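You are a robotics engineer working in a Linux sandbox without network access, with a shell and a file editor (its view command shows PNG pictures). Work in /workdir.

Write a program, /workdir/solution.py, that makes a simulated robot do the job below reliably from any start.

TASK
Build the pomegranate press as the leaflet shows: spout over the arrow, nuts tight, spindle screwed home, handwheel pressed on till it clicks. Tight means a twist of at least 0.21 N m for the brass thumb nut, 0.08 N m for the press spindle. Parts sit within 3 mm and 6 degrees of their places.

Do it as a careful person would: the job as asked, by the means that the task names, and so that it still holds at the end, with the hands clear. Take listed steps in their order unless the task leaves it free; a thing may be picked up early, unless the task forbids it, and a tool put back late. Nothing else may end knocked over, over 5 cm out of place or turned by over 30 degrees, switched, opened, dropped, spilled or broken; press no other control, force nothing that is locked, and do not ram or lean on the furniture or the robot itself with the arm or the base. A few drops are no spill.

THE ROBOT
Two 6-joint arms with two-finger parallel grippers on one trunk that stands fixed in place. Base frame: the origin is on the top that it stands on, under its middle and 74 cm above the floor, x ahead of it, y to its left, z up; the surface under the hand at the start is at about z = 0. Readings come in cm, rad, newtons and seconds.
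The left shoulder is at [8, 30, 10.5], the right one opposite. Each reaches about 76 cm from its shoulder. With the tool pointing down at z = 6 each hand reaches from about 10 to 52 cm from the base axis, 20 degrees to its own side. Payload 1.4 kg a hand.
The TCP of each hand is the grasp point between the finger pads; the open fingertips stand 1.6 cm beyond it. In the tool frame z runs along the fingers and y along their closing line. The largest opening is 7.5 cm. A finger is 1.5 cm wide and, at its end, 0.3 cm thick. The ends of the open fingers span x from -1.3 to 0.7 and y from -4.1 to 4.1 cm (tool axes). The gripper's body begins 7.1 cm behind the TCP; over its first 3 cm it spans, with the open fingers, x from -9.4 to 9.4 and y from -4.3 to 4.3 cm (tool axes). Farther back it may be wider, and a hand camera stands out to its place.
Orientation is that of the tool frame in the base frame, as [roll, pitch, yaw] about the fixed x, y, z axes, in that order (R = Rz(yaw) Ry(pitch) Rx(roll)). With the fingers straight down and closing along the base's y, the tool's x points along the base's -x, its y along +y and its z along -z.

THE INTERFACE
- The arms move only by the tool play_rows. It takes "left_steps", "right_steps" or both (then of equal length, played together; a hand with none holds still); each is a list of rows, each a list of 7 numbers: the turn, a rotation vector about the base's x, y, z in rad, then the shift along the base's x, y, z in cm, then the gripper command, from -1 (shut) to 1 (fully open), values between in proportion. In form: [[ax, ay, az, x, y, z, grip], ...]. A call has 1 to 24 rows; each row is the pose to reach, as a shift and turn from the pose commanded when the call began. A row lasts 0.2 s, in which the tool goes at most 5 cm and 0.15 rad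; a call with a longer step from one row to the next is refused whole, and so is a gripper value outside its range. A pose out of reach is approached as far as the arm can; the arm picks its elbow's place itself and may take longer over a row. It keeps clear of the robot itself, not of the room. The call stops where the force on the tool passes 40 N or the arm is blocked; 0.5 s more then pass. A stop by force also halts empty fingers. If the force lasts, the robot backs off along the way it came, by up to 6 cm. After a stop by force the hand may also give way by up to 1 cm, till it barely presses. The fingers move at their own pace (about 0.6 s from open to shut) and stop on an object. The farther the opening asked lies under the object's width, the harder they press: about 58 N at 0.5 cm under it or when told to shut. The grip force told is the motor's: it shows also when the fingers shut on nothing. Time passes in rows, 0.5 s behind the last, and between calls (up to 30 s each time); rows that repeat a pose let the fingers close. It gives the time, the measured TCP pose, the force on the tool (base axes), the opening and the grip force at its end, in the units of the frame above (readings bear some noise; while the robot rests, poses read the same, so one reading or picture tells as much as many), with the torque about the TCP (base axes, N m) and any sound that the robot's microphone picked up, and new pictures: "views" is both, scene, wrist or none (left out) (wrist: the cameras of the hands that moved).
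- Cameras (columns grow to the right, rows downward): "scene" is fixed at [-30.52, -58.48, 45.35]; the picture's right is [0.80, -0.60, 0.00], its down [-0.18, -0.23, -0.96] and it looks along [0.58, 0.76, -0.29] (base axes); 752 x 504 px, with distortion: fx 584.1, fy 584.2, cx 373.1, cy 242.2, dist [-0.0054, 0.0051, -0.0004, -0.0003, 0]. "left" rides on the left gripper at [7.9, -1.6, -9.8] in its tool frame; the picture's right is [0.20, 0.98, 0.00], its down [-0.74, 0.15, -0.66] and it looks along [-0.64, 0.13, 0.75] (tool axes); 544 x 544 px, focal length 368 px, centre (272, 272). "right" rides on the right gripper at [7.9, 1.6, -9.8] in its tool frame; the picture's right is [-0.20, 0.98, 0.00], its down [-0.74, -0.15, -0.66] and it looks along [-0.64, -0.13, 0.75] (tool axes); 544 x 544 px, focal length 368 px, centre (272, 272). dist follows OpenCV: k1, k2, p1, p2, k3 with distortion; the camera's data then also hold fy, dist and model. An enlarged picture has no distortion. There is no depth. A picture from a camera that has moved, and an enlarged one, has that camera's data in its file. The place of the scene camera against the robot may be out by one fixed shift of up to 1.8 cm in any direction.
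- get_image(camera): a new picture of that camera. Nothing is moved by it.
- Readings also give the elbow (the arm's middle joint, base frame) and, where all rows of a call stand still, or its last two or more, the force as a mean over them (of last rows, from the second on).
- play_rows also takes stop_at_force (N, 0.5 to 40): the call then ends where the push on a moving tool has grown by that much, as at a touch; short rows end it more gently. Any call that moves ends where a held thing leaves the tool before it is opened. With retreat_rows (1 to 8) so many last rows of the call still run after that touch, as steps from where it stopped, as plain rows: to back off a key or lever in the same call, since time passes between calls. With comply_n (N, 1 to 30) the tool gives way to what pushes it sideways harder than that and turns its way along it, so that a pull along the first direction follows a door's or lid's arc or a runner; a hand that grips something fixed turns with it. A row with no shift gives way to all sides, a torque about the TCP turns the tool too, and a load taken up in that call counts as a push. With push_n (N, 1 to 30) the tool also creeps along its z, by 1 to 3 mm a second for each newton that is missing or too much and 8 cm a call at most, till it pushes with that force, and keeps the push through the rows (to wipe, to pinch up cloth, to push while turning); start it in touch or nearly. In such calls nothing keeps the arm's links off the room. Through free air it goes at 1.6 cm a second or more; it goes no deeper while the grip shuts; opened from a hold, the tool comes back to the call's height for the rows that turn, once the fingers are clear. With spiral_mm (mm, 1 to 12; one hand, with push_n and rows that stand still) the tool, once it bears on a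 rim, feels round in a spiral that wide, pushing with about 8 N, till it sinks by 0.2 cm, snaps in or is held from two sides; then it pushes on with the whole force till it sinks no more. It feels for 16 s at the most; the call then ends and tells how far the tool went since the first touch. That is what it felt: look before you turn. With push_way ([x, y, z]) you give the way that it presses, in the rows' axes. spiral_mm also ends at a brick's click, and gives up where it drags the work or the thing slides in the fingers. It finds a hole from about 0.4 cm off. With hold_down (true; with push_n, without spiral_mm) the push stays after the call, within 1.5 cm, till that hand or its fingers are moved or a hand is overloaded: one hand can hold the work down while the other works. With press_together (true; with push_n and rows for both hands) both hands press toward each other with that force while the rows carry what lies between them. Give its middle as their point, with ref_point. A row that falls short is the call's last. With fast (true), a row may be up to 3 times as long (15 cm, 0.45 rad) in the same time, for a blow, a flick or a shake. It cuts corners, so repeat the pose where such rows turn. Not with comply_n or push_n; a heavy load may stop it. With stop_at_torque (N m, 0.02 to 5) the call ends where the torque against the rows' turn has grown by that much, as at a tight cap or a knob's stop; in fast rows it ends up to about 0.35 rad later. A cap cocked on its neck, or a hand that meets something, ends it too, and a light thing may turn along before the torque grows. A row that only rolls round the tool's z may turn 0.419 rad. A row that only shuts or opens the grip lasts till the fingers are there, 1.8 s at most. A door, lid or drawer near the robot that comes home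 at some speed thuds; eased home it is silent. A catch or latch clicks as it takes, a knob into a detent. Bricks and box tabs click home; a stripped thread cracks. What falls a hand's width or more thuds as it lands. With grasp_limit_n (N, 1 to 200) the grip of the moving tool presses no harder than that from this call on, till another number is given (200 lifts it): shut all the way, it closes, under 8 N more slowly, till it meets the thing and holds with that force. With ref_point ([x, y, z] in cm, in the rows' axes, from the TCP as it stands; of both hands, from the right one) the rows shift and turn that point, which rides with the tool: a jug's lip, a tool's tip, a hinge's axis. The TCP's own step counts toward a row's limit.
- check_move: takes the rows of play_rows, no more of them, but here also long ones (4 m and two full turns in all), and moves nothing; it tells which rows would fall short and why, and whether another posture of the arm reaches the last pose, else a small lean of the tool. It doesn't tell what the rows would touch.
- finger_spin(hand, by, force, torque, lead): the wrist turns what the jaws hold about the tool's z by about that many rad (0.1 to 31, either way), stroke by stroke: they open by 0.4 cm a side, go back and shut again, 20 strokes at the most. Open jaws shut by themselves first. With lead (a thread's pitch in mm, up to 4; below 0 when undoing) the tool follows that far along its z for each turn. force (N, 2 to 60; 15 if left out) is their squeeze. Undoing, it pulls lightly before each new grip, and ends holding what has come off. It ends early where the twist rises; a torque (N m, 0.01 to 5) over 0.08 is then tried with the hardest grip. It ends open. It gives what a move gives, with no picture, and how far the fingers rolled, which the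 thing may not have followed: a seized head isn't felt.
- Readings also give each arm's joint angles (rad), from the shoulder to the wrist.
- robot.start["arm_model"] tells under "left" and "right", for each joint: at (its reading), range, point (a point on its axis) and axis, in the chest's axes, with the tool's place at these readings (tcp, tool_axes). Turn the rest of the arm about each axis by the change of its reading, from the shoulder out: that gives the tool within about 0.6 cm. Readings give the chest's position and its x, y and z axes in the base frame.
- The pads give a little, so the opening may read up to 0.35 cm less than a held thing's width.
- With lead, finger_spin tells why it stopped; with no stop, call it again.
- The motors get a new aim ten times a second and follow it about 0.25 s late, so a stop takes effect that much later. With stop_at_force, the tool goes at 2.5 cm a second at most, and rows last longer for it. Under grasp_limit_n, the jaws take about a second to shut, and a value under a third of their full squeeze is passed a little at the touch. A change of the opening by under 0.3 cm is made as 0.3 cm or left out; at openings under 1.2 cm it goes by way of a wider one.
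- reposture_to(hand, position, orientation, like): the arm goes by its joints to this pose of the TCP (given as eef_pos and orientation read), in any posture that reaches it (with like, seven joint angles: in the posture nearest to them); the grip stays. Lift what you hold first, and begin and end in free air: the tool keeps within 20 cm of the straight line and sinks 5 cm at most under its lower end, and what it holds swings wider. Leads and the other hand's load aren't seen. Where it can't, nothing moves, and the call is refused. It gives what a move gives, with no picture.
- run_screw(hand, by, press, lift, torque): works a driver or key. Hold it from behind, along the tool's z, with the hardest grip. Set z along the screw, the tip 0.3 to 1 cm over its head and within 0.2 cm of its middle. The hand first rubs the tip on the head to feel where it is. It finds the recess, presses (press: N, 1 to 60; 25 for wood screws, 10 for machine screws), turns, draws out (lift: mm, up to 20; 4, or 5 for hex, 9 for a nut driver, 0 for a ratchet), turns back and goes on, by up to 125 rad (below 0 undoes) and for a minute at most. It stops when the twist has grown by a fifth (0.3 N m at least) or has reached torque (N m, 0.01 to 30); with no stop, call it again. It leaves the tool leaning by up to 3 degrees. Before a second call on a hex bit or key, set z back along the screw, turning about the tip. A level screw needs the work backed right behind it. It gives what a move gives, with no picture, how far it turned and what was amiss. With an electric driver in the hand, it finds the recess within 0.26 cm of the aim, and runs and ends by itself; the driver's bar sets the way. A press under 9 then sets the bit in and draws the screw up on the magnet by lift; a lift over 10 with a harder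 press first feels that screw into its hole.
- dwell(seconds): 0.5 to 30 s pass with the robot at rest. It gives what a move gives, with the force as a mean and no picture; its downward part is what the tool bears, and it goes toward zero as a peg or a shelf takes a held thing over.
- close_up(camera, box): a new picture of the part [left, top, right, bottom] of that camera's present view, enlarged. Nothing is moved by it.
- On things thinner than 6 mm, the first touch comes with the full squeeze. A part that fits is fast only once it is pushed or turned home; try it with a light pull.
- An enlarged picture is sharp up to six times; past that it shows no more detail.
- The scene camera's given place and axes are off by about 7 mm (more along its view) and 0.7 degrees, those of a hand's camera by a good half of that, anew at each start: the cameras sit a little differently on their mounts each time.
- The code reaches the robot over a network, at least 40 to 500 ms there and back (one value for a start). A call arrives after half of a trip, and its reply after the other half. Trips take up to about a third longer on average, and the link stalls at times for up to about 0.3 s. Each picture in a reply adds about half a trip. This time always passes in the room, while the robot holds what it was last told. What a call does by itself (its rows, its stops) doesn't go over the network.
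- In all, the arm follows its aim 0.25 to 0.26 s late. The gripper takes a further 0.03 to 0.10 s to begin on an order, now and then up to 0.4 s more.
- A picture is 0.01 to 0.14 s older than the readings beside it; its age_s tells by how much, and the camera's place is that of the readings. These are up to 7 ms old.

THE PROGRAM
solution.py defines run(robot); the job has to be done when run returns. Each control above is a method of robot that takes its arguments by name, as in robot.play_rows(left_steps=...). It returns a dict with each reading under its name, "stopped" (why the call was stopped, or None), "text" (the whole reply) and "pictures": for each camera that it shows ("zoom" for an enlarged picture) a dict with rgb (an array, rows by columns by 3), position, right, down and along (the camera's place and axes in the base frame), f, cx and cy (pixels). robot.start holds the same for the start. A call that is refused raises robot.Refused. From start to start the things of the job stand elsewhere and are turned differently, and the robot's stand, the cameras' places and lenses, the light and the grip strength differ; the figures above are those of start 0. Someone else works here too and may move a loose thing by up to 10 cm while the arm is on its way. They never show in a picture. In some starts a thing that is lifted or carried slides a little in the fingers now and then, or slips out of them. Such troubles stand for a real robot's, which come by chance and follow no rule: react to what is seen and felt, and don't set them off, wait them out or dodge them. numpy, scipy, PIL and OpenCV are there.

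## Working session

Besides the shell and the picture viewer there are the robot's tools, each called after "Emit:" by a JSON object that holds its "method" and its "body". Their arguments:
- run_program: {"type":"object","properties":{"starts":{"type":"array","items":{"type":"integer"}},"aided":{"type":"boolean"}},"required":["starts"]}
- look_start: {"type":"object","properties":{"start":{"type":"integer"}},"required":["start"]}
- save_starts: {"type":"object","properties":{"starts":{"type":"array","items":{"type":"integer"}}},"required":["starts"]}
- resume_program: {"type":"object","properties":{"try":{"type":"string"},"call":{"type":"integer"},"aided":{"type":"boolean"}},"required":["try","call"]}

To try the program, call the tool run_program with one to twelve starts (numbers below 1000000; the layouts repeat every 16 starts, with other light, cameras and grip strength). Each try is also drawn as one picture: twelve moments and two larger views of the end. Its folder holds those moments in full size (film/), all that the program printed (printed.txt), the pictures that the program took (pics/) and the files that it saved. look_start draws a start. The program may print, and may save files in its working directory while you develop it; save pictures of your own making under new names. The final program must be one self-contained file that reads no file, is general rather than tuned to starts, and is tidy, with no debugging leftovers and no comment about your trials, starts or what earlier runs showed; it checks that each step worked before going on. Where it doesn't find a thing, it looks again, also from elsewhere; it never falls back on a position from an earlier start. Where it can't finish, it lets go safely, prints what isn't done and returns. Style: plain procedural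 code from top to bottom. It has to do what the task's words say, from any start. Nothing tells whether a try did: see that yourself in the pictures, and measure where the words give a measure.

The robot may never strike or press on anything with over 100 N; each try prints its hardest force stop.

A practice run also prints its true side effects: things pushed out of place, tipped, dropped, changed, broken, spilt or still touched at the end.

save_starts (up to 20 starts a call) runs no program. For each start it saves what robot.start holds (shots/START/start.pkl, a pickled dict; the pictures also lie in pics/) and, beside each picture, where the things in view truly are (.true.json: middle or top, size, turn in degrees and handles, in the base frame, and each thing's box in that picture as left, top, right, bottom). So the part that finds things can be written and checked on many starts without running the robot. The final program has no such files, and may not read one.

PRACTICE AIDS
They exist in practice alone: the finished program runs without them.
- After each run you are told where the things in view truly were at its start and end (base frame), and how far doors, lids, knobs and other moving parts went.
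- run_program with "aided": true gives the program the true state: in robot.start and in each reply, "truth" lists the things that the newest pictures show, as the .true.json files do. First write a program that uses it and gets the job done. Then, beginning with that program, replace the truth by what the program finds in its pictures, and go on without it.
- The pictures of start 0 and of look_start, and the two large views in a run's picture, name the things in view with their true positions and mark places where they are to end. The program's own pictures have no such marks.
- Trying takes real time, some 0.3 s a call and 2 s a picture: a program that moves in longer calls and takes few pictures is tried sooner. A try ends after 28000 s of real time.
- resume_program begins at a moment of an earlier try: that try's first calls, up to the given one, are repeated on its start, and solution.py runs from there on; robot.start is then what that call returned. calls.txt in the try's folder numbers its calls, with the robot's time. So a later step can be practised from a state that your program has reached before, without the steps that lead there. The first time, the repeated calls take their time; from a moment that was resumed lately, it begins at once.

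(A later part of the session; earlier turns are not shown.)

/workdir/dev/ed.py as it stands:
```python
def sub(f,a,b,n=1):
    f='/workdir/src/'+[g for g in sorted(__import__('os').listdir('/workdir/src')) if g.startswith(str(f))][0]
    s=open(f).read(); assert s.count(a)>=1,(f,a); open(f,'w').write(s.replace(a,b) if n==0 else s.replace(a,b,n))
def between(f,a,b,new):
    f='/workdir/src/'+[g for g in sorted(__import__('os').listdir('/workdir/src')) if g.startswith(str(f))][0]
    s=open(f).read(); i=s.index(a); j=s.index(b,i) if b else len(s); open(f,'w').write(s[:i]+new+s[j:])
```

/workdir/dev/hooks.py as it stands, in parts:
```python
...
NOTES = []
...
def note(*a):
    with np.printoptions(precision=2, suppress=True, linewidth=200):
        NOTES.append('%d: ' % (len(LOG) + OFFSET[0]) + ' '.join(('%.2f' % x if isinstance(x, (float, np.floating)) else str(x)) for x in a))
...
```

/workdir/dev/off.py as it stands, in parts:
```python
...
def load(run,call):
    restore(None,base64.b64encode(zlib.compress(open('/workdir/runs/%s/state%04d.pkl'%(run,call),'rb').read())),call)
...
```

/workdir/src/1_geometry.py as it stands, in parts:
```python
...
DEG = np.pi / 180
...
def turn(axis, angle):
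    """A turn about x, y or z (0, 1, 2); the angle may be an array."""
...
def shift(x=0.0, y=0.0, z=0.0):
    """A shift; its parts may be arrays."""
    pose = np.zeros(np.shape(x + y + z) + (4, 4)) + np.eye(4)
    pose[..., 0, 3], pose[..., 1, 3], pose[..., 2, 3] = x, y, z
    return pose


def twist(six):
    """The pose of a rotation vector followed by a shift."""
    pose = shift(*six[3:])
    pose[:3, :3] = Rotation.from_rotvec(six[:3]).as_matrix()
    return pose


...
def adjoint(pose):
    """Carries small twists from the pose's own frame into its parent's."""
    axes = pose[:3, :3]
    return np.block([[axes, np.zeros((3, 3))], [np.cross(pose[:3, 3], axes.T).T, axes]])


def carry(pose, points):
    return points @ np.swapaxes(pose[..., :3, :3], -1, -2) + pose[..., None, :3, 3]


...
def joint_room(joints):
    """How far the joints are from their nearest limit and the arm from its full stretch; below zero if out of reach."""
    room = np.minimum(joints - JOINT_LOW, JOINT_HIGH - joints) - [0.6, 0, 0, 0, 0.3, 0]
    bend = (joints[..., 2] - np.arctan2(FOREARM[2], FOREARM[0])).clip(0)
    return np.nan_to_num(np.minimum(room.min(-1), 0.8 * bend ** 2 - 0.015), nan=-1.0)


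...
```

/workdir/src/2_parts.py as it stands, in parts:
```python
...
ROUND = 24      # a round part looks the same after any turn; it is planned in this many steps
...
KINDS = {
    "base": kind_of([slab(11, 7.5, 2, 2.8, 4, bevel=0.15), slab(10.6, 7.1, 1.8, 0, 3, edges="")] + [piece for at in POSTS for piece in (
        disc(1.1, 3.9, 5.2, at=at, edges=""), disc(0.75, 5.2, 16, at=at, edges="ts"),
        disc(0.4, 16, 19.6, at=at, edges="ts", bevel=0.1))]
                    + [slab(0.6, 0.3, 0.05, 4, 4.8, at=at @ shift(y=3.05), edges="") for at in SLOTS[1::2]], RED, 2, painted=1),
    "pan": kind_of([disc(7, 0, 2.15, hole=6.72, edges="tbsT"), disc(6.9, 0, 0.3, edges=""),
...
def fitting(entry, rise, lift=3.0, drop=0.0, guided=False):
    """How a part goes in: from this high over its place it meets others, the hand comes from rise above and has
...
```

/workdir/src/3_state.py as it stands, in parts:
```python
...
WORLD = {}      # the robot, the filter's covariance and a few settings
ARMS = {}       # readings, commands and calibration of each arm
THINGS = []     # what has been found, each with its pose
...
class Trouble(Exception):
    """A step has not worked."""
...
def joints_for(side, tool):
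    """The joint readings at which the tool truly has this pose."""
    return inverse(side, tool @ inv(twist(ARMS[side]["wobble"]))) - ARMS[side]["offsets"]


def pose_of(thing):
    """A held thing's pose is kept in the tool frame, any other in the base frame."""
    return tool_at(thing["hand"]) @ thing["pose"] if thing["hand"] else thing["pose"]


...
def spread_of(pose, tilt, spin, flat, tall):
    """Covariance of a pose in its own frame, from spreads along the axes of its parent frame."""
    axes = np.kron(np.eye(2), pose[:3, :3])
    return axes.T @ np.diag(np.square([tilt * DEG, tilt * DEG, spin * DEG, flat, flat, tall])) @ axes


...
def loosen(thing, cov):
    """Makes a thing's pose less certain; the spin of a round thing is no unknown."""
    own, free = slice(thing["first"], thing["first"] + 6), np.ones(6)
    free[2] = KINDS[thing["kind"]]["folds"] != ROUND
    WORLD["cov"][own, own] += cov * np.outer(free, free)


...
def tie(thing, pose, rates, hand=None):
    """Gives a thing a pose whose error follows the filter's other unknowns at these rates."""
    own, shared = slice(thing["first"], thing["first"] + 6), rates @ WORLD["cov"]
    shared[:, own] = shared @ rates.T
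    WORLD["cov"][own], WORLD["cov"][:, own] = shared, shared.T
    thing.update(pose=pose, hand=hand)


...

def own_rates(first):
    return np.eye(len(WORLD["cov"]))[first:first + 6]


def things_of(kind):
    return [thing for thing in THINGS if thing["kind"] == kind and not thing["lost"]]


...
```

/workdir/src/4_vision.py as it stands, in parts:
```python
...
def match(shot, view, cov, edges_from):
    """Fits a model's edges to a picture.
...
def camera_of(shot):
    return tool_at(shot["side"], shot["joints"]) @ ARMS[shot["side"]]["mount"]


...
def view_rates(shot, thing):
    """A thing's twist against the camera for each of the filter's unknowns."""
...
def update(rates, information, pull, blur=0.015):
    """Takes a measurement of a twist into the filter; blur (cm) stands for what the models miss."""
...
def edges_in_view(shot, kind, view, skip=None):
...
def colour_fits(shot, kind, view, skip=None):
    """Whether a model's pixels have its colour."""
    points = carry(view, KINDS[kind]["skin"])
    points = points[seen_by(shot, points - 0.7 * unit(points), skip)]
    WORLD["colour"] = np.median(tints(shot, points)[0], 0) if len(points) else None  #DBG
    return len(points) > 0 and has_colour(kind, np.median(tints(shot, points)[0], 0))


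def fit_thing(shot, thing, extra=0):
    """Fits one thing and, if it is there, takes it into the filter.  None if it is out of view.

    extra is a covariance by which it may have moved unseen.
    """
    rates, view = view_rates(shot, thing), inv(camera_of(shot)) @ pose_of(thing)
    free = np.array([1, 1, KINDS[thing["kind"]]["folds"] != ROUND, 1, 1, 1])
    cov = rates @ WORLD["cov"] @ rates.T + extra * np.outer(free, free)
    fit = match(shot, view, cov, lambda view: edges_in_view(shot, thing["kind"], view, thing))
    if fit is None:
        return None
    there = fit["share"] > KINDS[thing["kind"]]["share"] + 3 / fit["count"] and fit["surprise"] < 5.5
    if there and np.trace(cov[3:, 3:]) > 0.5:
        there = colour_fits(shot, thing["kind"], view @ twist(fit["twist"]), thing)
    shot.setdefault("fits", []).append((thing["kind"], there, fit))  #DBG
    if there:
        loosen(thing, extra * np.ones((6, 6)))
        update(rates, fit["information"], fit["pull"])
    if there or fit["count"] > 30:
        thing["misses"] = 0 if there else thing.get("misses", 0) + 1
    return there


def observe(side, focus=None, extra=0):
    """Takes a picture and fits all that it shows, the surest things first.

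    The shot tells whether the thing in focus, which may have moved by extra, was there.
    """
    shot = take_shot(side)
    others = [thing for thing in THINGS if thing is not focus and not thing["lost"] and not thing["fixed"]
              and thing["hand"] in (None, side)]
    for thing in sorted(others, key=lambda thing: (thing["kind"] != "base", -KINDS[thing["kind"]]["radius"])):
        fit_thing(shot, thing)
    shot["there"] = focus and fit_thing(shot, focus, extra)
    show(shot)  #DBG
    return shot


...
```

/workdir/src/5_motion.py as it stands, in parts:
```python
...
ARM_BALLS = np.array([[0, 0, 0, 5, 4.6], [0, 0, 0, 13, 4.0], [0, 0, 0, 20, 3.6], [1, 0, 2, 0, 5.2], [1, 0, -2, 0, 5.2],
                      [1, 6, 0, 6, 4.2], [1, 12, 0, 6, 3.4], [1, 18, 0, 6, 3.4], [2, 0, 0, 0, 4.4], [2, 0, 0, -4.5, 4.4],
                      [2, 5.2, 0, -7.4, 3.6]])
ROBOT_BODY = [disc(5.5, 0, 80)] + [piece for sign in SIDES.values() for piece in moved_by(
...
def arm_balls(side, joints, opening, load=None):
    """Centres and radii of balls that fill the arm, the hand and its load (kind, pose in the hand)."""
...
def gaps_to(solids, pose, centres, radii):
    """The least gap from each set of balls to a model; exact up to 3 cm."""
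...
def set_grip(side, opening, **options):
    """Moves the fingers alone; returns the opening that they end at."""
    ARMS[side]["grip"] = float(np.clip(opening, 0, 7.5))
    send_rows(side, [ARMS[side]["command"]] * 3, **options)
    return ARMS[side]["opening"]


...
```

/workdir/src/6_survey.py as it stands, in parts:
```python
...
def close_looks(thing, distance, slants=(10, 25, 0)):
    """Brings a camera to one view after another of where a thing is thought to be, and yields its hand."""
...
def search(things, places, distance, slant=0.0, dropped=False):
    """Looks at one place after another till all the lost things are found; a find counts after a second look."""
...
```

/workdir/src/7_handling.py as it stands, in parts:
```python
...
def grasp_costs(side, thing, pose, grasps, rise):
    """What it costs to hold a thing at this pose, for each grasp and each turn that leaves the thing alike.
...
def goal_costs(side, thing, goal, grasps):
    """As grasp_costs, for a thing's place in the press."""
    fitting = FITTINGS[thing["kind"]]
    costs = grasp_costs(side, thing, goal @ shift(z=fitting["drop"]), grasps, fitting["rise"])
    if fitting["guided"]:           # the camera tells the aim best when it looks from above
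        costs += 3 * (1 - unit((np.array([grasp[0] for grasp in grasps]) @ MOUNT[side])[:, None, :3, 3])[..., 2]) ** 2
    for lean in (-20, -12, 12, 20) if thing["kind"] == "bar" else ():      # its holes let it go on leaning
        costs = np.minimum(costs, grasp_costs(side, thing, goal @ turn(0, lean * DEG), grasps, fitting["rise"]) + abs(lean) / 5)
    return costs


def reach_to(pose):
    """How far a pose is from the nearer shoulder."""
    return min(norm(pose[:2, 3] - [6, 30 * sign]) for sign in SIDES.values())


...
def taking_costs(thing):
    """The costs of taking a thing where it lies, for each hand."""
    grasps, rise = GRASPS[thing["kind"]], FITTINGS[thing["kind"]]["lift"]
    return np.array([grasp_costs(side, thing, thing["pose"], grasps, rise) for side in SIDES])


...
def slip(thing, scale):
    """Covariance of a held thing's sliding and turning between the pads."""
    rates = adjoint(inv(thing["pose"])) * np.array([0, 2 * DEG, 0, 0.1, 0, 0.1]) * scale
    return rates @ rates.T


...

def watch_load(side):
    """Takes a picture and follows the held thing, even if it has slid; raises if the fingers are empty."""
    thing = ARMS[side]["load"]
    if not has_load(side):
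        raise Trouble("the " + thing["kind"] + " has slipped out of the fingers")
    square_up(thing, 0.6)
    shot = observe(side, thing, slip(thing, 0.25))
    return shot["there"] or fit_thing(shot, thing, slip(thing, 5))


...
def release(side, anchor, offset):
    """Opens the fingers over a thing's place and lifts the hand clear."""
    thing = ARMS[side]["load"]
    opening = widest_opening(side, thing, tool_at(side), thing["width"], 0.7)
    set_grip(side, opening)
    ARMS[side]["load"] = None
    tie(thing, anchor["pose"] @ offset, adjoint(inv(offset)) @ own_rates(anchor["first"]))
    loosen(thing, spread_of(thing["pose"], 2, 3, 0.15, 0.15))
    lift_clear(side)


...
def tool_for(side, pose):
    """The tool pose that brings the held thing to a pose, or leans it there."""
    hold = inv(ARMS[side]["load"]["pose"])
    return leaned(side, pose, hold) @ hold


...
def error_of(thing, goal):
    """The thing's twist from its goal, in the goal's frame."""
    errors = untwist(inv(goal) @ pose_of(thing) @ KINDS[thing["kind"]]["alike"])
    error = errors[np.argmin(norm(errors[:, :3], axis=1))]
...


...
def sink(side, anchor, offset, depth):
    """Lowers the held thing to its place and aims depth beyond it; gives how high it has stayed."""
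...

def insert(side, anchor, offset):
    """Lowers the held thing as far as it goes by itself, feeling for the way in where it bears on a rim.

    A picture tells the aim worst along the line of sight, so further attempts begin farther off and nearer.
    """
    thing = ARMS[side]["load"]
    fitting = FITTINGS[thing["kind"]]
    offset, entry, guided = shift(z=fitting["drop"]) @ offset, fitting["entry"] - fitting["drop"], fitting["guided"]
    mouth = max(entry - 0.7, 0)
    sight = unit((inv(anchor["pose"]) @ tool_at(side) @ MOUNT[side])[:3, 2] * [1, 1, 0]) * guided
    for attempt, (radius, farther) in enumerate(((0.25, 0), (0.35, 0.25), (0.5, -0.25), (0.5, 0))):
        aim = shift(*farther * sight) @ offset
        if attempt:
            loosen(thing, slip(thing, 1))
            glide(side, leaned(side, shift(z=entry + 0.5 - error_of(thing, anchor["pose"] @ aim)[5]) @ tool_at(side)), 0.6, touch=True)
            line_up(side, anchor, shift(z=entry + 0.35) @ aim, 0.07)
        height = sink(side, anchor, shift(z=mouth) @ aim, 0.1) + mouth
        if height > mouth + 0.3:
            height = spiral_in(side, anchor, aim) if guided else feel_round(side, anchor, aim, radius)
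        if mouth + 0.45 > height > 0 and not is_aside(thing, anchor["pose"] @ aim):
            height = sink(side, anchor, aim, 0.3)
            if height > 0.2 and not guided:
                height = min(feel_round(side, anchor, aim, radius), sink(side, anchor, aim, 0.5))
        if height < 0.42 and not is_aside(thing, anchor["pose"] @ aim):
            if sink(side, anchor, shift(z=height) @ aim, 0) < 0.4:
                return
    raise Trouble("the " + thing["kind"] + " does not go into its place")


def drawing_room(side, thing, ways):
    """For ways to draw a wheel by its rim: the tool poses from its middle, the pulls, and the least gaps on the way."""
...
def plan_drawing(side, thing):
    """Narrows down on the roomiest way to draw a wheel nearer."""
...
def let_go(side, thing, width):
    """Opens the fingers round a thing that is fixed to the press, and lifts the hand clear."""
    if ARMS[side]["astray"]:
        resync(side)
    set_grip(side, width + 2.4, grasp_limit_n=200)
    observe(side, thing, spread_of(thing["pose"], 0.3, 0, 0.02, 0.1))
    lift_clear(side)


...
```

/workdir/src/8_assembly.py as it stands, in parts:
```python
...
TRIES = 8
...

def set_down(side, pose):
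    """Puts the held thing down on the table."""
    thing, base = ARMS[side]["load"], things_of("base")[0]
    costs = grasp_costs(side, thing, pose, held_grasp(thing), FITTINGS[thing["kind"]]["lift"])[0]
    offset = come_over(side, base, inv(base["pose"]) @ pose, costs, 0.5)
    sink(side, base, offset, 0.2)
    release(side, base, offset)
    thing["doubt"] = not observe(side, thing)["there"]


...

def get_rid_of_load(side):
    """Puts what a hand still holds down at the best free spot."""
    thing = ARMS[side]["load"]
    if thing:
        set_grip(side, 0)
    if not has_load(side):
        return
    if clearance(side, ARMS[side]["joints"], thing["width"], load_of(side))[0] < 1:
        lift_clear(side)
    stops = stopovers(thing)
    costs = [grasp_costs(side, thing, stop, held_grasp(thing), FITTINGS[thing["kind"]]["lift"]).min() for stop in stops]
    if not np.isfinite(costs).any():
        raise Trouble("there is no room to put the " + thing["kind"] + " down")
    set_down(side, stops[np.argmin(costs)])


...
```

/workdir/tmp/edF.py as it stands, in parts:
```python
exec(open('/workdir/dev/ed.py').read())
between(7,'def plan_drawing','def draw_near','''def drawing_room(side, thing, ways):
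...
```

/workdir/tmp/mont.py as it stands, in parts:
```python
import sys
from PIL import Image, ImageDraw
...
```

View /workdir/tmp/m.jpg

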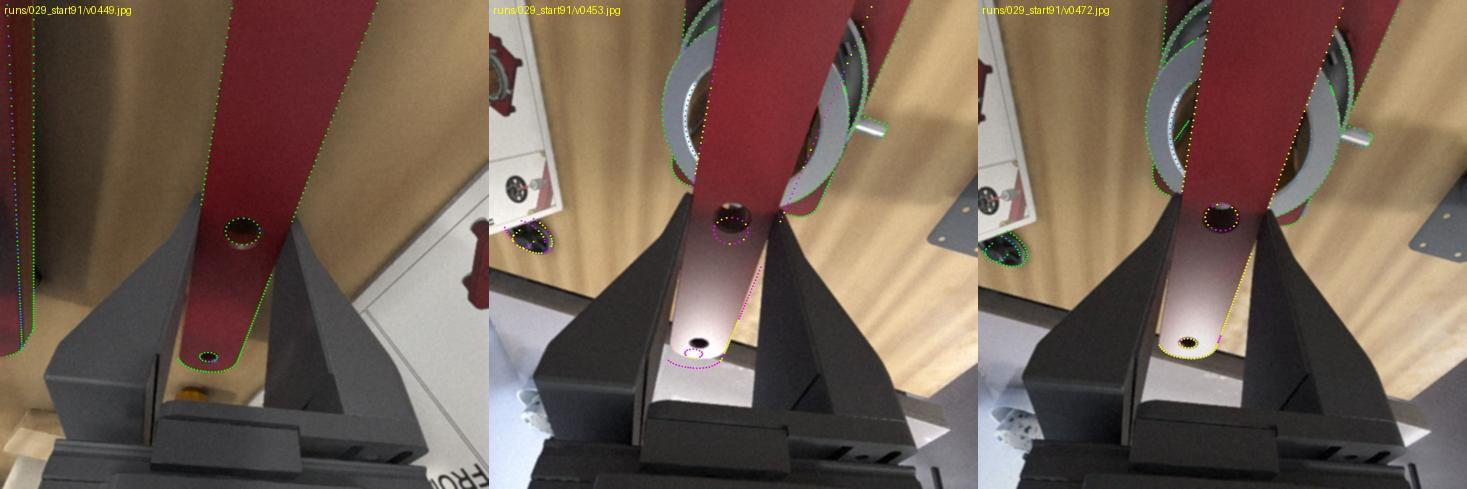

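```bash
cd /workdir && cat dev/ed.py && cp -r src src_029 && cat > tmp/e1.py <<'E'
exec(open('/workdir/dev/ed.py').read())
# press may be pushed about
sub(3,'''def own_rates(first):''','''def jostle(spin, flat):
    """A push may have moved the press on the table, with all that is fitted to it."""
    base, rates = things_of("base")[0], np.zeros((len(WORLD["cov"]), 6))
    for thing in [base] + [thing for thing in THINGS if thing["placed"]]:
        rates[thing["first"]:thing["first"] + 6] = adjoint(inv(thing["pose"]) @ base["pose"])
    WORLD["cov"] += rates @ spread_of(base["pose"], 0, spin, flat, 0) @ rates.T


def own_rates(first):''')
between(4,'def fit_thing(shot','def observe(','''def fit_thing(shot, thing, *moves):
    """Fits one thing and, if it is there, takes it into the filter.  None if it is out of view.

    moves are covariances of ways in which it may have moved unseen; the one that explains the picture best counts.
    """
    rates, view = view_rates(shot, thing), inv(camera_of(shot)) @ pose_of(thing)
    free, cov = np.array([1, 1, KINDS[thing["kind"]]["folds"] != ROUND, 1, 1, 1]), rates @ WORLD["cov"] @ rates.T
    moves = [move * np.outer(free, free) for move in moves or [0]]
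    fits = [match(shot, view, cov + move, lambda view: edges_in_view(shot, thing["kind"], view, thing)) for move in moves]
    fit, move = max(zip(fits, moves), key=lambda pair: pair[0]["share"] - 0.005 * pair[0]["surprise"] ** 2 if pair[0] else -9)
    if fit is None:
        return None
    there = fit["share"] > KINDS[thing["kind"]]["share"] + 3 / fit["count"] and fit["surprise"] < 5.5
    if there and np.trace((cov + move)[3:, 3:]) > 0.5 and not thing["hand"]:
        there = colour_fits(shot, thing["kind"], view @ twist(fit["twist"]), thing)
    shot.setdefault("fits", []).append((thing["kind"], there, fit))  #DBG
    if there:
        loosen(thing, move)
        update(rates, fit["information"], fit["pull"])
    if there or fit["count"] > 30:
        thing["misses"] = 0 if there else thing.get("misses", 0) + 1
    return there


''')
sub(7,'''    shot = observe(side, thing, slip(thing, 0.25))
    return shot["there"] or fit_thing(shot, thing, slip(thing, 5))''','''    shot, skew = observe(side, thing, slip(thing, 0.25)), spread_of(pose_of(thing), 1.5, 1.5, 0.1, 0.1)
    return shot["there"] or fit_thing(shot, thing, slip(thing, 5), skew + spread_of(pose_of(thing), 0, 0, 0.1, 1),
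                                      skew + slip(thing, 10))''')
E
python tmp/e1.py; grep -n "fit_thing\|\"misses\"" src/*.py | cut -c1-170
```

```text
def sub(f,a,b,n=1):
    f='/workdir/src/'+[g for g in sorted(__import__('os').listdir('/workdir/src')) if g.startswith(str(f))][0]
    s=open(f).read(); assert s.count(a)>=1,(f,a); open(f,'w').write(s.replace(a,b) if n==0 else s.replace(a,b,n))
def between(f,a,b,new):
    f='/workdir/src/'+[g for g in sorted(__import__('os').listdir('/workdir/src')) if g.startswith(str(f))][0]
    s=open(f).read(); i=s.index(a); j=s.index(b,i) if b else len(s); open(f,'w').write(s[:i]+new+s[j:])
src/4_vision.py:232:def fit_thing(shot, thing, *moves):
src/4_vision.py:252:        thing["misses"] = 0 if there else thing.get("misses", 0) + 1
src/4_vision.py:265:        fit_thing(shot, thing)
src/4_vision.py:266:    shot["there"] = focus and fit_thing(shot, focus, extra)
src/7_handling.py:230:    return shot["there"] or fit_thing(shot, thing, slip(thing, 5), skew + spread_of(pose_of(thing), 0, 0, 0.1, 1),
src/7_handling.py:528:    if not observe(side, thing, spread_of(thing["pose"], 0.3, 0, 0.02, 0.08))["there"] and thing["misses"] > 2:
```

```bash
cd /workdir && cat > tmp/e2.py <<'E'
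exec(open('/workdir/dev/ed.py').read())
sub(4,' > 0.5 and not thing["hand"]:',' > 0.5:')
sub(4,'thing.get("misses", 0) + 1','thing["misses"] + 1')
sub(7,'''    for lean in (-20, -12, 12, 20) if thing["kind"] == "bar" else ():      # its holes let it go on leaning
        costs = np.minimum(costs, grasp_costs(side, thing, goal @ turn(0, lean * DEG), grasps, fitting["rise"]) + abs(lean) / 5)
''','''    for lean, cost in ((12, 2), (16, 3), (20, 7)) if thing["kind"] == "bar" else ():      # its holes let it go on leaning
        for leaning in goal @ turn(0, np.array([lean, -lean]) * DEG):
            costs = np.minimum(costs, grasp_costs(side, thing, leaning, grasps, fitting["rise"]) + cost)
''')
sub(7,'''            height = sink(side, anchor, aim, 0.3)
            if height > 0.2 and not guided:''','''            height = sink(side, anchor, aim, 0.3)
            if height > 0.2 and thing["kind"] == "bar" and is_on_both_posts(side, anchor["pose"] @ aim):
                sink(side, anchor, shift(z=error_of(thing, anchor["pose"] @ aim)[5]) @ aim, 0)
                return
            if height > 0.2 and not guided:''')
sub(7,'''def insert(side, anchor, offset):''','''def is_on_both_posts(side, seat):
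    """Whether the posts are well into the held bar, so that it slides home when it is let go."""
    seen = watch_load(side)
    error = error_of(ARMS[side]["load"], seat)
    note("both posts", seen, error[:3] / DEG, error[3:])  #DBG
    return seen and error[5] + 12 * abs(error[1]) < 2.8 and norm(error[3:5]) < 0.4


def insert(side, anchor, offset):''')
sub(7,'''        if attempt:
            loosen(thing, slip(thing, 1))''','''        if attempt:
            jostle(0.5, 0.1)
            loosen(thing, slip(thing, 1))''')
sub(7,'''        watch_load(side)
        error = error_of(thing, tool_for(side, anchor["pose"] @ offset) @ thing["pose"])''','''        if not watch_load(side) and thing["misses"] > 6:
            raise Trouble("the " + thing["kind"] + " is not to be seen between the fingers")
        error = error_of(thing, tool_for(side, anchor["pose"] @ offset) @ thing["pose"])''')
sub(7,'''    ARMS[side]["load"] = None
    tie(thing, anchor["pose"] @ offset,''','''    ARMS[side]["load"] = None
    jostle(0.15, 0.03)
    tie(thing, anchor["pose"] @ offset,''')
sub(7,'''    set_grip(side, width + 2.4, grasp_limit_n=200)
''','''    set_grip(side, width + 2.4, grasp_limit_n=200)
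    jostle(0.3, 0.05)
''')
sub(8,'''def set_down(side, pose):''','''def check_press():
    """Looks from two sides where the press stands now."""
    base = things_of("base")[0]
    for spin, flat in ((3, 0.5), (8, 2)):
        jostle(spin, flat)
        sightings = 0
        for side in close_looks(base, 20, (25, 10, 35)):
            base["misses"] = 1
            observe(side)
            sightings += base["misses"] == 0
            note("press", sightings, base["pose"][:3, 3], np.arctan2(base["pose"][1, 0], base["pose"][0, 0]) / DEG)  #DBG
            if sightings == 2:
                return
    raise Trouble("the press is not where it was")


def set_down(side, pose):''')
sub(8,'''                get_rid_of_load(side)
            return step(thing, *more)''','''                get_rid_of_load(side)
            if thing.get("doubt") and thing["tried"] or things_of("base")[0]["misses"] > 2:
                check_press()
            return step(thing, *more)''')
E
python tmp/e2.py; grep -n '"doubt"' src/*.py | cut -c1-150
```

```text
src/7_handling.py:244:        thing["doubt"] = True
src/7_handling.py:281:        thing["doubt"] = True
src/7_handling.py:544:        thing["doubt"] = True
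src/8_assembly.py:12:    if not thing["lost"] and (not thing.pop("doubt", False) or confirm(thing)):
src/8_assembly.py:47:    thing["doubt"] = not observe(side, thing)["there"]
src/8_assembly.py:156:            if thing.get("doubt") and thing["tried"] or things_of("base")[0]["misses"] > 2:
src/8_assembly.py:164:            thing["doubt"] = True
```

```bash
cd /workdir && cat > tmp/c2.py <<'E'
import glob,re,collections,numpy as np
for f in sorted(glob.glob('/workdir/runs/029_*/notes.txt')):
    ok=[];bad=[]
    for l in open(f):
        if ': fits' in l:
            m=re.search(r' (!?)base:([\d.]+)/(\d+)/([\d.]+)',l)
            if m: (bad if m.group(1) else ok).append((int(l.split(':')[0]),float(m.group(2)),int(m.group(3)),float(m.group(4))))
    ok=np.array(ok); print(f[-17:-10],len(ok),np.percentile(ok[:,1],[5,50]),'bad',len(bad),[b for b in bad if b[2]>30][:7])
E
python tmp/c2.py; grep -n '"base": kind_of' -A6 src/2_parts.py | cut -c1-170; grep -n "def kind_of" -A3 src/2_parts.py | cut -c1-170
```

```text
start67 241 [0.74 0.93] bad 5 []
start69 133 [0.77 0.92] bad 66 [(634, 0.34, 71, 1.2), (637, 0.35, 74, 1.3), (640, 0.34, 62, 1.5), (647, 0.34, 63, 1.8), (650, 0.31, 58, 1.8), (657, 0.38, 58, 1.8), (663, 0.35, 59, 1.7)]
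start72 187 [0.563 0.77 ] bad 117 [(24, 0.23, 98, 4.0), (24, 0.23, 98, 4.0), (123, 0.93, 161, 6.2), (326, 0.44, 216, 3.9), (331, 0.35, 213, 2.3), (336, 0.32, 215, 3.1), (341, 0.51, 195, 2.2)]
start79 230 [0.7645 0.95  ] bad 1 []
start80 203 [0.8  0.96] bad 2 [(481, 0.53, 38, 1.4)]
start81 216 [0.8  0.95] bad 0 []
start84 236 [0.7775 0.935 ] bad 4 [(374, 0.42, 87, 0.6), (393, 0.41, 90, 1.2), (396, 0.46, 95, 0.5), (497, 0.25, 158, 1.2)]
start86 213 [0.76 0.95] bad 1 [(477, 0.36, 233, 2.9)]
start88 298 [0.76 0.93] bad 30 [(20, 0.75, 34, 1.5), (20, 0.75, 34, 1.5), (335, 0.84, 214, 6.0), (337, 0.34, 197, 4.0), (341, 0.45, 173, 4.0), (350, 0.42, 179, 4.5), (353, 0.45, 179, 4.1)]
start91 227 [0.78 0.95] bad 2 [(336, 0.46, 154, 1.9)]
46:    "base": kind_of([slab(11, 7.5, 2, 2.8, 4, bevel=0.15), slab(10.6, 7.1, 1.8, 0, 3, edges="")] + [piece for at in POSTS for piece in (
47-        disc(1.1, 3.9, 5.2, at=at, edges=""), disc(0.75, 5.2, 16, at=at, edges="ts"),
48-        disc(0.4, 16, 19.6, at=at, edges="ts", bevel=0.1))]
49-                    + [slab(0.6, 0.3, 0.05, 4, 4.8, at=at @ shift(y=3.05), edges="") for at in SLOTS[1::2]], RED, 2, painted=1),
50-    "pan": kind_of([disc(7, 0, 2.15, hole=6.72, edges="tbsT"), disc(6.9, 0, 0.3, edges=""),
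51-                    disc(0.55, 7, 9.4, at=shift(z=0.85) @ turn(0, np.pi / 2), edges="ts")]
52-                   + [slab(0.4, 0.35, 0.05, 0, 1.4, at=at @ shift(y=1.9), edges="") for at in SLOTS[1::2]], STEEL),
14:def kind_of(solids, colour, folds=1, two_ended=False, rests=(), perch=0.03, share=0.5, merit=0.63, painted=None):
15-    """A model with the turns about z that leave it alike (folds), the ways in which it can lie besides
16-    standing, how high it may perch on other things, the share of its edges that a picture has to show, the
17-    merit that a fresh find needs, and how many of its solids have the colour."""
```

```bash
cd /workdir && cat > tmp/e3.py <<'E'
exec(open('/workdir/dev/ed.py').read())
sub(8,'''            if thing.get("doubt") and thing["tried"] or things_of("base")[0]["misses"] > 2:''','''            if tries_left < TRIES - 1 or thing["kind"] == "bar" or things_of("base")[0]["misses"] > 1:''')
sub(4,'''        fit_thing(shot, thing)
    shot["there"]''','''        if fit_thing(shot, thing) is False and thing["kind"] == "base" and thing["misses"] == 2:
            jostle(2, 0.4)
            fit_thing(shot, thing)
    shot["there"]''')
sub(4,'''    there = fit["share"] > KINDS[thing["kind"]]["share"] + 3 / fit["count"] and fit["surprise"] < 5.5
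    if there and np.trace((cov + move)[3:, 3:]) > 0.5:
        there = colour_fits(shot, thing["kind"], view @ twist(fit["twist"]), thing)
''','''    there = bool(fit["share"] > KINDS[thing["kind"]]["share"] + 3 / fit["count"] and fit["surprise"] < 5.5 and (
        np.trace((cov + move)[3:, 3:]) < 0.5 or colour_fits(shot, thing["kind"], view @ twist(fit["twist"]), thing)))
''')
sub(5,'''[1, 6, 0, 6, 4.2], [1, 12, 0, 6, 3.4], [1, 18, 0, 6, 3.4], [2, 0, 0, 0, 4.4], [2, 0, 0, -4.5, 4.4],
                      [2, 5.2, 0, -7.4, 3.6]])''','''[1, 6, 0, 6, 4.2], [1, 10.5, 0, 6, 3.9], [1, 14.5, 0, 6, 3.9], [1, 18.5, 0, 6, 4.5], [2, 0, 0, 0, 5.3],
                      [2, 0, 0, -4.5, 4.4], [2, 5.2, 0, -7.4, 3.6]])''')
E
python tmp/e3.py; grep -n "def links" -A22 src/1_geometry.py | cut -c1-150; cat tmp/f1.py | head -30
```

```text
80:def links(side, joints):
81-    """Frames of the shoulder, the elbow, the forearm's end, the wrist and the tool."""
82-    sign, q = SIDES[side], np.moveaxis(joints, -1, 0)
83-    shoulder = shift(6, 30 * sign, 10.5) @ turn(2, -sign * q[0]) @ shift(2) @ turn(1, q[1])
84-    elbow = shoulder @ shift(z=UPPER_ARM) @ turn(1, q[2] - np.pi / 2)
85-    forearm = elbow @ shift(*FOREARM) @ turn(1, q[3] - np.pi / 2)
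86-    wrist = forearm @ shift(z=-WRIST) @ turn(0, sign * (q[4] - np.pi / 2))
87-    return shoulder, elbow, forearm, wrist, wrist @ turn(2, sign * q[5]) @ DOWN @ shift(*HAND)
88-
89-
90-def forward(side, joints):
91-    return links(side, joints)[-1]
92-
93-
94-def inverse(side, tool):
95-    """Joint angles for tool poses; nan where they are out of reach."""
96-    sign = SIDES[side]
97-    x, y, z = np.moveaxis(tool[..., :3, 3] - tool[..., :3, :3] @ HAND - [6, 30 * sign, 10.5], -1, 0)
98-    swing = np.arctan2(y, x)
99-    axes = turn(2, -swing) @ tool @ DOWN
100-    pitch = np.arctan2(axes[..., 0, 2], axes[..., 2, 2])
101-    out, up = np.hypot(x, y) - 2 + WRIST * np.sin(pitch), z + WRIST * np.cos(pitch)
102-    a, b, c = UPPER_ARM, norm(FOREARM), np.hypot(out, up)
exec(open('/workdir/dev/off.py').read())
for run in ('029_start72','027_start72','029_start88'):
    d=pickle.load(open(f'runs/{run}/log.pkl','rb'))['log']; S=sorted(int(os.path.basename(f)[5:9]) for f in glob.glob(f'runs/{run}/state*.pkl'))
    for i,e in enumerate(d):
        k=[k for k in e['r'] if 'leant' in k]
        if k and 'left_eef_pos' in e['r']:
            load(run,max(s for s in S if s<=i+1)); j=inverse('left',read_pose(e['r'],'left')); F=links('left',j+ARMS['left']['offsets']); b=things_of('base')[0]['pose']
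            tips=np.array([(b@p)[:3,3]+[0,0,19.6] for p in POSTS]); t=tips[np.argmax(tips[:,1])]
            c,r=arm_balls('left',j[None],0.0)
            print(run[-2:],i+1,k[0][9:],carry(inv(F[1]),t[None])[0],'gap %.1f'%gaps_to(KINDS['base']['solids'],b,c,r)[0],'leaflet %.1f'%gaps_to(KINDS['leaflet']['solids'],things_of('leaflet')[0]['pose'],c,r)[0],e['r']['left_force'])
```

```bash
cd /workdir && cat > tmp/e4.py <<'E'
exec(open('/workdir/dev/ed.py').read())
sub(5,'''[1, 18.5, 0, 6, 4.5], [2, 0, 0, 0, 5.3],
                      [2, 0, 0, -4.5, 4.4],''','''[1, 18.5, 0, 6, 4.5], [2, 0, 1.5, 0, 4.4],
                      [2, 0, -1.5, 0, 4.4], [2, 0, 0, -4.5, 4.4],''')
E
python tmp/e4.py; OMP_NUM_THREADS=1 python tmp/f1.py | cut -c1-130; cat > tmp/d1.py <<'E'
exec(open('/workdir/dev/off.py').read())
for run in sys.argv[1:]:
    for f in sorted(glob.glob(f'/workdir/runs/{run}/state*.pkl')):
        if pickle.load(open(f,'rb'))['tag']=='floor': break
    load(run,int(f[-8:-4])); w=things_of('wheel')[0]; NOTES[:]=[]
    print(run,w['pose'][:3,3],reach_to(w['pose']),np.isfinite(taking_costs(w)).any())
    try:
        h,p=plan_drawing('left',w); print(NOTES[-1], joints_for('left',shift(*w['pose'][:3,3])@h)/DEG)
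    except Trouble as t: print(t,NOTES[-1])
E
OMP_NUM_THREADS=1 python tmp/d1.py 029_start72 029_start88 027_start72; grep -h "draw plan" runs/029_start72/notes.txt runs/029_start88/notes.txt | cut -c1-120
```

```text
72 178 forearm leant on something, up to 11 N [14.57  3.    4.01] gap -0.7 leaflet 1.5 [1.9, 1.5, -1.6]
72 179 forearm leant on something, up to 9 N [16.27  2.83  1.11] gap 1.3 leaflet 3.0 [-2.3, -4.1, -2.2]
72 186 forearm leant on something, up to 7 N [17.26  2.48  2.09] gap -0.0 leaflet 3.0 [1.9, 3.2, 2.3]
72 188 forearm leant on something, up to 10 N [10.31  3.34  4.5 ] gap -0.7 leaflet 0.7 [-5.1, -6.4, 1.6]
72 193 forearm leant on something, up to 12 N [14.65  3.05  4.41] gap -0.9 leaflet 1.2 [6.2, 7.6, 0.3]
72 194 forearm leant on something, up to 16 N [16.81  2.96  1.68] gap 0.7 leaflet 2.9 [0.5, -0.9, -1.8]
72 199 forearm leant on something, up to 17 N [18.32  3.32  2.46] gap 0.0 leaflet 1.9 [-0.7, -3.1, 4.2]
72 201 forearm leant on something, up to 22 N [17.56  3.37  2.49] gap 0.1 leaflet 1.5 [-0.3, 0.0, -0.2]
72 209 forearm leant on something, up to 43 N [17.32  2.04  1.95] gap -0.1 leaflet 3.0 [0.1, -0.5, 1.2]
72 215 forearm leant on something, up to 14 N [17.64  3.26  2.46] gap 0.0 leaflet 1.8 [0.3, -1.2, 0.2]
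72 223 forearm leant on something, up to 13 N [17.75  2.94  2.22] gap 0.0 leaflet 2.7 [0.1, -0.6, -1.1]
72 224 forearm leant on something, up to 4 N [17.77  2.84  2.24] gap -0.0 leaflet 2.8 [3.3, 3.8, 1.3]
72 225 forearm leant on something, up to 4 N [19.4   9.87 -9.96] gap 3.0 leaflet 3.0 [5.7, 5.2, -0.5]
72 229 forearm leant on something, up to 16 N [17.73  3.52  2.74] gap -0.0 leaflet 1.4 [4.5, 5.2, 5.3]
72 231 forearm leant on something, up to 16 N [17.07  3.47  2.76] gap 0.1 leaflet 1.1 [0.2, -0.4, -0.2]
72 232 forearm leant on something, up to 7 N [17.07  3.41  2.8 ] gap 0.0 leaflet 1.2 [2.3, 4.2, 1.7]
72 233 forearm leant on something, up to 10 N [15.83  0.27 -2.92] gap 3.0 leaflet 3.0 [-8.3, -11.0, -2.0]
72 239 forearm leant on something, up to 39 N [18.26  2.17  1.81] gap -0.0 leaflet 3.0 [-6.2, -7.5, 1.4]
72 240 forearm leant on something, up to 5 N [18.32  2.01  1.92] gap -0.2 leaflet 3.0 [4.7, 5.2, 0.6]
72 241 forearm leant on something, up to 6 N [22.28  9.39 -7.73] gap 3.0 leaflet 3.0 [-0.9, -0.1, -3.1]
72 245 forearm leant on something, up to 17 N [17.93  3.12  2.55] gap -0.2 leaflet 2.0 [-1.4, -4.1, 5.5]
72 247 forearm leant on something, up to 14 N [9.57 2.16 6.04] gap -2.0 leaflet 1.0 [-3.9, -7.2, 3.0]
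72 252 forearm leant on something, up to 20 N [15.05  2.69  5.  ] gap -1.4 leaflet 1.0 [9.7, 12.8, -1.4]
72 253 forearm leant on something, up to 13 N [17.74  2.61  2.26] gap -0.2 leaflet 2.7 [-0.6, -1.2, -2.4]
72 306 forearm leant on something, up to 9 N [23.76 -5.06  3.14] gap 0.0 leaflet 3.0 [0.8, 1.9, 3.5]
72 307 forearm leant on something, up to 8 N [23.75 -5.07  3.13] gap 0.0 leaflet 3.0 [1.3, 3.2, 4.6]
72 308 forearm leant on something, up to 6 N [24.64 -5.05  1.45] gap 1.2 leaflet 3.0 [-0.2, 0.9, -2.5]
72 209 forearm leant on something, up to 6 N [17.4   3.02  2.3 ] gap 0.1 leaflet 3.0 [-2.3, -5.3, 3.6]
72 211 forearm leant on something, up to 6 N [8.92 2.87 7.16] gap -1.2 leaflet 0.3 [-3.4, -3.4, 0.4]
72 216 forearm leant on something, up to 23 N [14.02  2.7   3.41] gap -0.5 leaflet 3.0 [-5.8, -8.6, 2.2]
88 210 forearm leant on something, up to 19 N [15.26  3.49  5.02] gap -0.7 leaflet 0.8 [6.0, 6.4, -2.3]
88 211 forearm leant on something, up to 10 N [18.09  3.22  1.88] gap 0.4 leaflet 2.9 [1.0, 0.5, -2.8]
88 279 forearm leant on something, up to 8 N [18.92  1.61  1.97] gap -0.4 leaflet 3.0 [5.7, 5.5, -0.2]
88 280 forearm leant on something, up to 6 N [20.27  1.45 -1.11] gap 2.9 leaflet 3.0 [0.0, 0.1, -1.9]
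029_start72 [58.7  85.6   0.02] 76.60363117080301 False
the hand cannot get at the wheel 134: draw plan [  2.5    8.45  12.54 -29.41  62.36  83.75] -0.88
029_start88 [58.38 85.78  0.01] 76.51640363999651 False
the hand cannot get at the wheel 153: draw plan [  2.36   8.94  13.34 -31.16  60.71  79.82] -0.69
027_start72 [58.4  85.64 -0.02] 76.42749045082569 False
the hand cannot get at the wheel 169: draw plan [  2.16   8.4   16.45 -32.12  61.65  74.93] -0.88
169: draw plan [  3.01   5.59  -5.95 -30.24  58.03  75.04] 0.10
183: draw plan [  2.99   5.97  -5.88 -29.29  57.85  77.8 ] 0.10
197: draw plan [  3.02   7.19   3.39 -32.71  59.52  83.76] -0.14
206: draw plan [  2.91   6.5    1.82 -30.1   62.86  64.49] -0.10
213: draw plan [  2.82   6.94   5.51 -33.24  62.51  73.12] -0.36
220: draw plan [  3.02   7.24   8.5  -34.13  62.14  79.06] -0.24
227: draw plan [  3.01   6.83   4.88 -32.21  63.3   65.2 ] -0.18
236: draw plan [  3.07   6.73   4.77 -32.92  61.23  75.46] -0.10
243: draw plan [  2.9    6.81   0.21 -31.56  61.61  73.63] -0.18
257: draw plan [  2.01   7.44 -50.33 -30.06  49.03  79.36] 1.00
271: draw plan [  2.     6.21 -36.77 -27.17  42.91  87.36] 1.00
201: draw plan [  2.99   6.93   2.76 -31.57  57.88  79.75] 0.16
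215: draw plan [  2.     5.75 -20.84 -23.27  61.67  63.42] -0.08
229: draw plan [  2.02   5.2  -13.24 -23.68  63.13  67.18] -0.08
243: draw plan [  2.18   4.27  -2.95 -28.32  50.5   88.82] 0.98
257: draw plan [  2.01   4.41 -28.33 -28.65  48.91  82.12] 0.95
270: draw plan [  2.     6.28 -22.85 -27.23  42.2   89.79] 1.00
```

```bash
cd /workdir && cat > tmp/d2.py <<'E'
exec(open('/workdir/dev/off.py').read())
run=sys.argv[1]
for f in sorted(glob.glob(f'/workdir/runs/{run}/state*.pkl')):
    if pickle.load(open(f,'rb'))['tag']=='floor': break
load(run,int(f[-8:-4])); w=things_of('wheel')[0]; NOTES[:]=[]; side='left'; b=things_of('base')[0]; L=things_of('leaflet')[0]
print('base',b['pose'][:3,3],'leaflet',(inv(b['pose'])@L['pose'])[:3,3],'corner',carry(L['pose'],np.array([[-21.2,0,0.]])))
rnd=np.random.default_rng(0)
for head in (-40,-30,-20,-10,0):
    low, high = np.array([2.0, 2, -70, head-.1, 35, -180]), np.array([3.4, 9, 70, head+.1, 85, 180])
    ways = rnd.uniform(low, high, (8000, 6))
    for spread in (0.08, 0.05, 0.03, 0.02, 0):
        holds, pulls, gaps = drawing_room(side, w, ways)
        best = np.argsort(- gaps)[:40]
        ways = (ways[best].repeat(20, 0) + rnd.normal(0, spread * (high - low), (800, 6))).clip(low, high)
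    out=[]
    for part, height in ((0, 0.6), (1, 0.6), (0, 2), (1, 3)):
        j=joints_for(side, shift(*(w["pose"][:3, 3] + part * pulls[best[0]] + [0, 0, height])) @ holds[best[0]]); c,r=arm_balls(side,j[None],0.0)
        out.append('post %.1f leaf %.1f tab %.1f room %.2f'%(gaps_to(KINDS['base']['solids'],b['pose'],c,r)[0],gaps_to(KINDS['leaflet']['solids'],L['pose'],c,r)[0],(c[0,:,2]-r).min(),joint_room(j)))
        if not part and height<1: q=j/DEG
    print(ways[0].round(1),'%.2f'%gaps[best[0]],q.round(0),'\n    ',' | '.join(out))
E
OMP_NUM_THREADS=1 python tmp/d2.py 029_start72
```

```text
base [27.75 52.55 -0.03] leaflet [-2.32 23.16  0.12] corner [[51.01 75.54 -0.08]]
[  3.4   2.   48.8 -39.9  66.3  82.5] -1.25 [ -52.   79.   31.   17.   50. -104.] 
     post -1.2 leaf -0.9 tab 0.9 room 0.06 | post -0.5 leaf -1.2 tab 0.9 room 0.25 | post -1.3 leaf -0.7 tab 2.3 room 0.05 | post -0.3 leaf -1.0 tab 3.3 room 0.23
[  3.    7.8  16.9 -30.   59.3  86.8] -0.72 [ -51.   73.   38.   19.   62. -106.] 
     post -0.4 leaf -0.7 tab 1.0 room 0.13 | post 0.7 leaf -0.4 tab 1.0 room 0.24 | post -0.3 leaf -0.6 tab 2.4 room 0.11 | post 0.8 leaf -0.3 tab 3.4 room 0.24
[  3.4   3.3 -15.4 -20.   59.1  64.3] -0.65 [-50.  71.  39.  17.  71. -76.] 
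     post 0.3 leaf -0.6 tab 0.8 room 0.14 | post 0.3 leaf 1.4 tab 0.8 room 0.54 | post 0.5 leaf 0.0 tab 2.2 room 0.12 | post 1.1 leaf 2.5 tab 3.2 room 0.49
[  3.4   2.8 -35.4  -9.9  60.4  53.2] -0.62 [-49.  74.  34.  17.  80. -59.] 
     post 0.2 leaf -0.6 tab -0.6 room 0.08 | post 0.7 leaf 1.3 tab -0.6 room 0.37 | post 0.2 leaf 0.0 tab 0.8 room 0.06 | post 1.1 leaf 2.4 tab 1.8 room 0.32
[   3.4    8.5    8.8   -0.    59.3 -118. ] -1.01 [-51.  68.  54.   4.  87. 116.] 
     post -0.7 leaf -1.0 tab -0.9 room 0.04 | post -0.9 leaf -0.3 tab -0.9 room 0.03 | post -0.5 leaf -0.3 tab 0.5 room 0.04 | post -0.7 leaf 0.6 tab 1.5 room 0.03
```

```bash
cd /workdir && ls shots | tr '\n' ' '; python - <<'E'
import json,glob
for f in glob.glob('shots/8/pics/*scene*.true.json')+glob.glob('shots/8/*scene*.true.json'):
    d=json.load(open(f)); d=d if isinstance(d,list) else d.get('things',d)
    print(f,[(t['name'],t.get('centre'),t.get('yaw')) for t in d if any(k in t['name'] for k in('leaf','base','wheel','block','sheet'))], set(t['name'] for t in d))
E
grep -h "leaflet" runs/029_*/notes.txt | grep -v fits | cut -c1-30 | grep ": leaflet" | tr '\n' ' '; grep -h -o "[!]*leafl:[0-9./]*" runs/029_start72/notes.txt | tr '\n' ' '; ls runs/029_start88/v02[0-2]*.jpg
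```

```text
0 1 10 11 12 13 14 15 2 3 4 5 6 7 8 9 shots/8/pics/000_scene.true.json [] {'washer', 'crossbar', 'basket floor', 'basket hoop', 'pressing plunger', 'press spindle', 'oak stave', 'brass thumb nut', 'juice pan'}
17: leaflet 0.50 17: leaflet 0.00 19: leaflet -4.00 17: leaflet 0.50 17: leaflet -1.50 17: leaflet 0.00 17: leaflet 2.00 17: leaflet 0.00 15: leaflet -2.00 17: leaflet -1.50 leafl:0.99/52/2.7 leafl:0.99/52/2.7 leafl:0.99/52/2.7 leafl:0.99/52/2.7 leafl:0.99/52/2.7 leafl:0.99/38/1.2 leafl:0.99/38/1.2 leafl:0.98/47/1.2 leafl:0.55/84/2.0 leafl:0.55/84/2.0 leafl:0.55/84/2.0 leafl:0.55/84/2.0 leafl:0.55/84/2.0 leafl:1.00/76/1.3 leafl:1.00/76/1.3 leafl:0.64/88/1.3 leafl:0.64/88/1.3 leafl:0.69/29/3.3 leafl:0.69/29/3.3 leafl:0.82/11/0.3 leafl:0.82/11/0.3 runs/029_start88/v0201.jpg
runs/029_start88/v0204.jpg
runs/029_start88/v0206.jpg
runs/029_start88/v0208.jpg
runs/029_start88/v0215.jpg
runs/029_start88/v0219.jpg
runs/029_start88/v0221.jpg
runs/029_start88/v0223.jpg
runs/029_start88/v0229.jpg
```

```bash
cd /workdir && python tmp/mont.py tmp/m.jpg 3 0.6 runs/029_start88/v0201.jpg runs/029_start88/v0204.jpg runs/029_start88/v0208.jpg runs/029_start88/v0215.jpg runs/029_start88/v0219.jpg runs/029_start88/v0223.jpg; tmp/N 029_start88 150 340 150 | grep -v guard | head -50
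```

```text
150: sink 0 [-0.05 -0.03  0.09] [0.01 0.04 0.03] T[25.0, 53.0, 5.3] y-90.0 t0 F[-3.5, -1.9, -2.0] M[0.02, -0.04, -0.05] w2.27
153: RESULT floor [ 0.11  0.07 -0.1 ] [-0.    0.03  0.05] T[24.9, 53.0, 5.3] y-90.0 t0 
153: plan plunger 0 3.75 1.74 grasp [ 0.   -1.05  0.   -0.39  0.    6.12] [45.19 28.4   0.  ]
157: TROUBLE the plunger is not where it was T[30.5, 84.1, 4.2] y-32.0 t0 
164: detect plunger 0.86 False [33.76 83.84  0.04]
164: plan plunger 0 3.03 1.32 grasp [ 0.   -0.7   0.   -0.39  0.    5.26] [45.19 28.39  0.  ]
179: before grip [-0.   -0.   -0.   -0.07  0.07 -0.04]
182: in hand [ 0.    0.01 -0.    0.02  0.02  0.1 ] 2.10
188: line up [-0.18 -0.2  -0.  ] [ 0.06 -0.06  0.05] T[42.9, 29.0, 6.9] y-77.0 t1
193: line up [-0.04 -0.01 -0.  ] [-0.02 -0.14 -0.12] T[42.8, 28.9, 4.9] y-78.0 t1
197: line up [ 0.14  0.06 -0.  ] [-0.02 -0.04 -0.  ] T[42.8, 29.0, 5.0] y-78.0 t1
198: sink 0.20 [-0.04 -0.44  0.  ] [ 0.14 -0.09  0.1 ] T[42.9, 29.0, 4.2] y-78.0 t1 F[-2.2, -0.2, 2.1] M[0.0, 0.06, 0.03] w2.1
201: draw plan [  2.99   6.93   2.76 -31.57  57.88  79.75] 0.16
208: draw [55.3  83.42  0.91] [-4.5  -5.27 -0.  ] [-0.91  1.33  0.47  0.52  1.05 -1.76] 
210: SAYS the left forearm leant on something, up to 19 N 
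211: SAYS the left forearm leant on something, up to 10 N 
215: detect wheel 0.93 False [58.47 85.72  0.14]
215: draw plan [  2.     5.75 -20.84 -23.27  61.67  63.42] -0.08
223: draw [55.57 84.55  0.8 ] [-5.17 -2.51 -0.  ] [-0.89  1.42  0.3   0.45  1.17 -1.34] 
229: detect wheel 0.96 False [58.56 86.22 -0.07]
229: draw plan [  2.02   5.2  -13.24 -23.68  63.13  67.18] -0.08
236: draw [55.88 84.56  0.77] [-4.33 -2.88 -0.  ] [-0.89  1.35  0.49  0.34  1.16 -1.4 ] 
243: detect wheel 0.93 False [55.49 83.21  0.12]
243: draw plan [  2.18   4.27  -2.95 -28.32  50.5   88.82] 0.98
251: draw [53.1  81.16  1.05] [-3.07 -2.97 -0.  ] [-0.88  1.12  0.82  0.49  1.16 -1.92] 
257: detect wheel 0.97 False [55.31 82.96 -0.1 ]
257: draw plan [  2.01   4.41 -28.33 -28.65  48.91  82.12] 0.95
264: draw [52.49 81.89  1.08] [-4.18 -1.42 -0.  ] [-0.89  1.2   0.62  0.64  1.16 -1.82] 
270: detect wheel 0.96 False [52.76 82.13  0.01]
270: draw plan [  2.     6.28 -22.85 -27.23  42.2   89.79] 1.00
277: draw [50.15 81.04  1.2 ] [-5.69 -2.68 -0.  ] [-0.9   1.12  0.71  0.73  1.23 -1.97] 
279: SAYS the left forearm leant on something, up to 8 N 
280: SAYS the left forearm leant on something, up to 6 N 
283: detect wheel 0.97 False [48.99 80.01 -0.07]
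283: plan wheel 0 6.90 1.92 grasp [ 0.   -0.87  0.   -0.71  0.    2.22] [32.12 80.6   0.  ]
294: before grip [ 0.   -0.   -0.    0.12  0.06  0.  ]
297: in hand [ 0.    0.   -0.    0.05  0.   -0.05] 2.27
303: line up [ 0.12 -0.1  -0.  ] [0.06 0.01 0.14] 
308: line up [-0.13  0.05 -0.  ] [0.06 0.01 0.25] 
313: line up [ 0.06 -0.03  0.  ] [ 0.04 -0.03  0.05] 
314: sink 0.20 [ 0.01 -0.43  0.  ] [0.2  0.09 0.38]  F[-0.3, 0.2, 1.9] M[-0.08, 0.06, 0.01] w2.29
317: order [1.16  inf 1.22 1.02 1.38  inf 1.61 1.09]
317: order [1.16  inf 1.22 1.22  inf 1.61 1.09]
317: order [1.16  inf 1.22 1.22  inf 1.24]
317: order [ inf 1.22 1.22  inf 1.24]
317: order [1.99 1.22  inf 1.24]
317: order [1.99  inf 1.24]
317: order [1.99 2.05]
317: order [2.05]
317: plan stave 0 4.13 1.44 grasp [ 0.55 -0.55  1.5  -0.   -0.6   7.04] False
```

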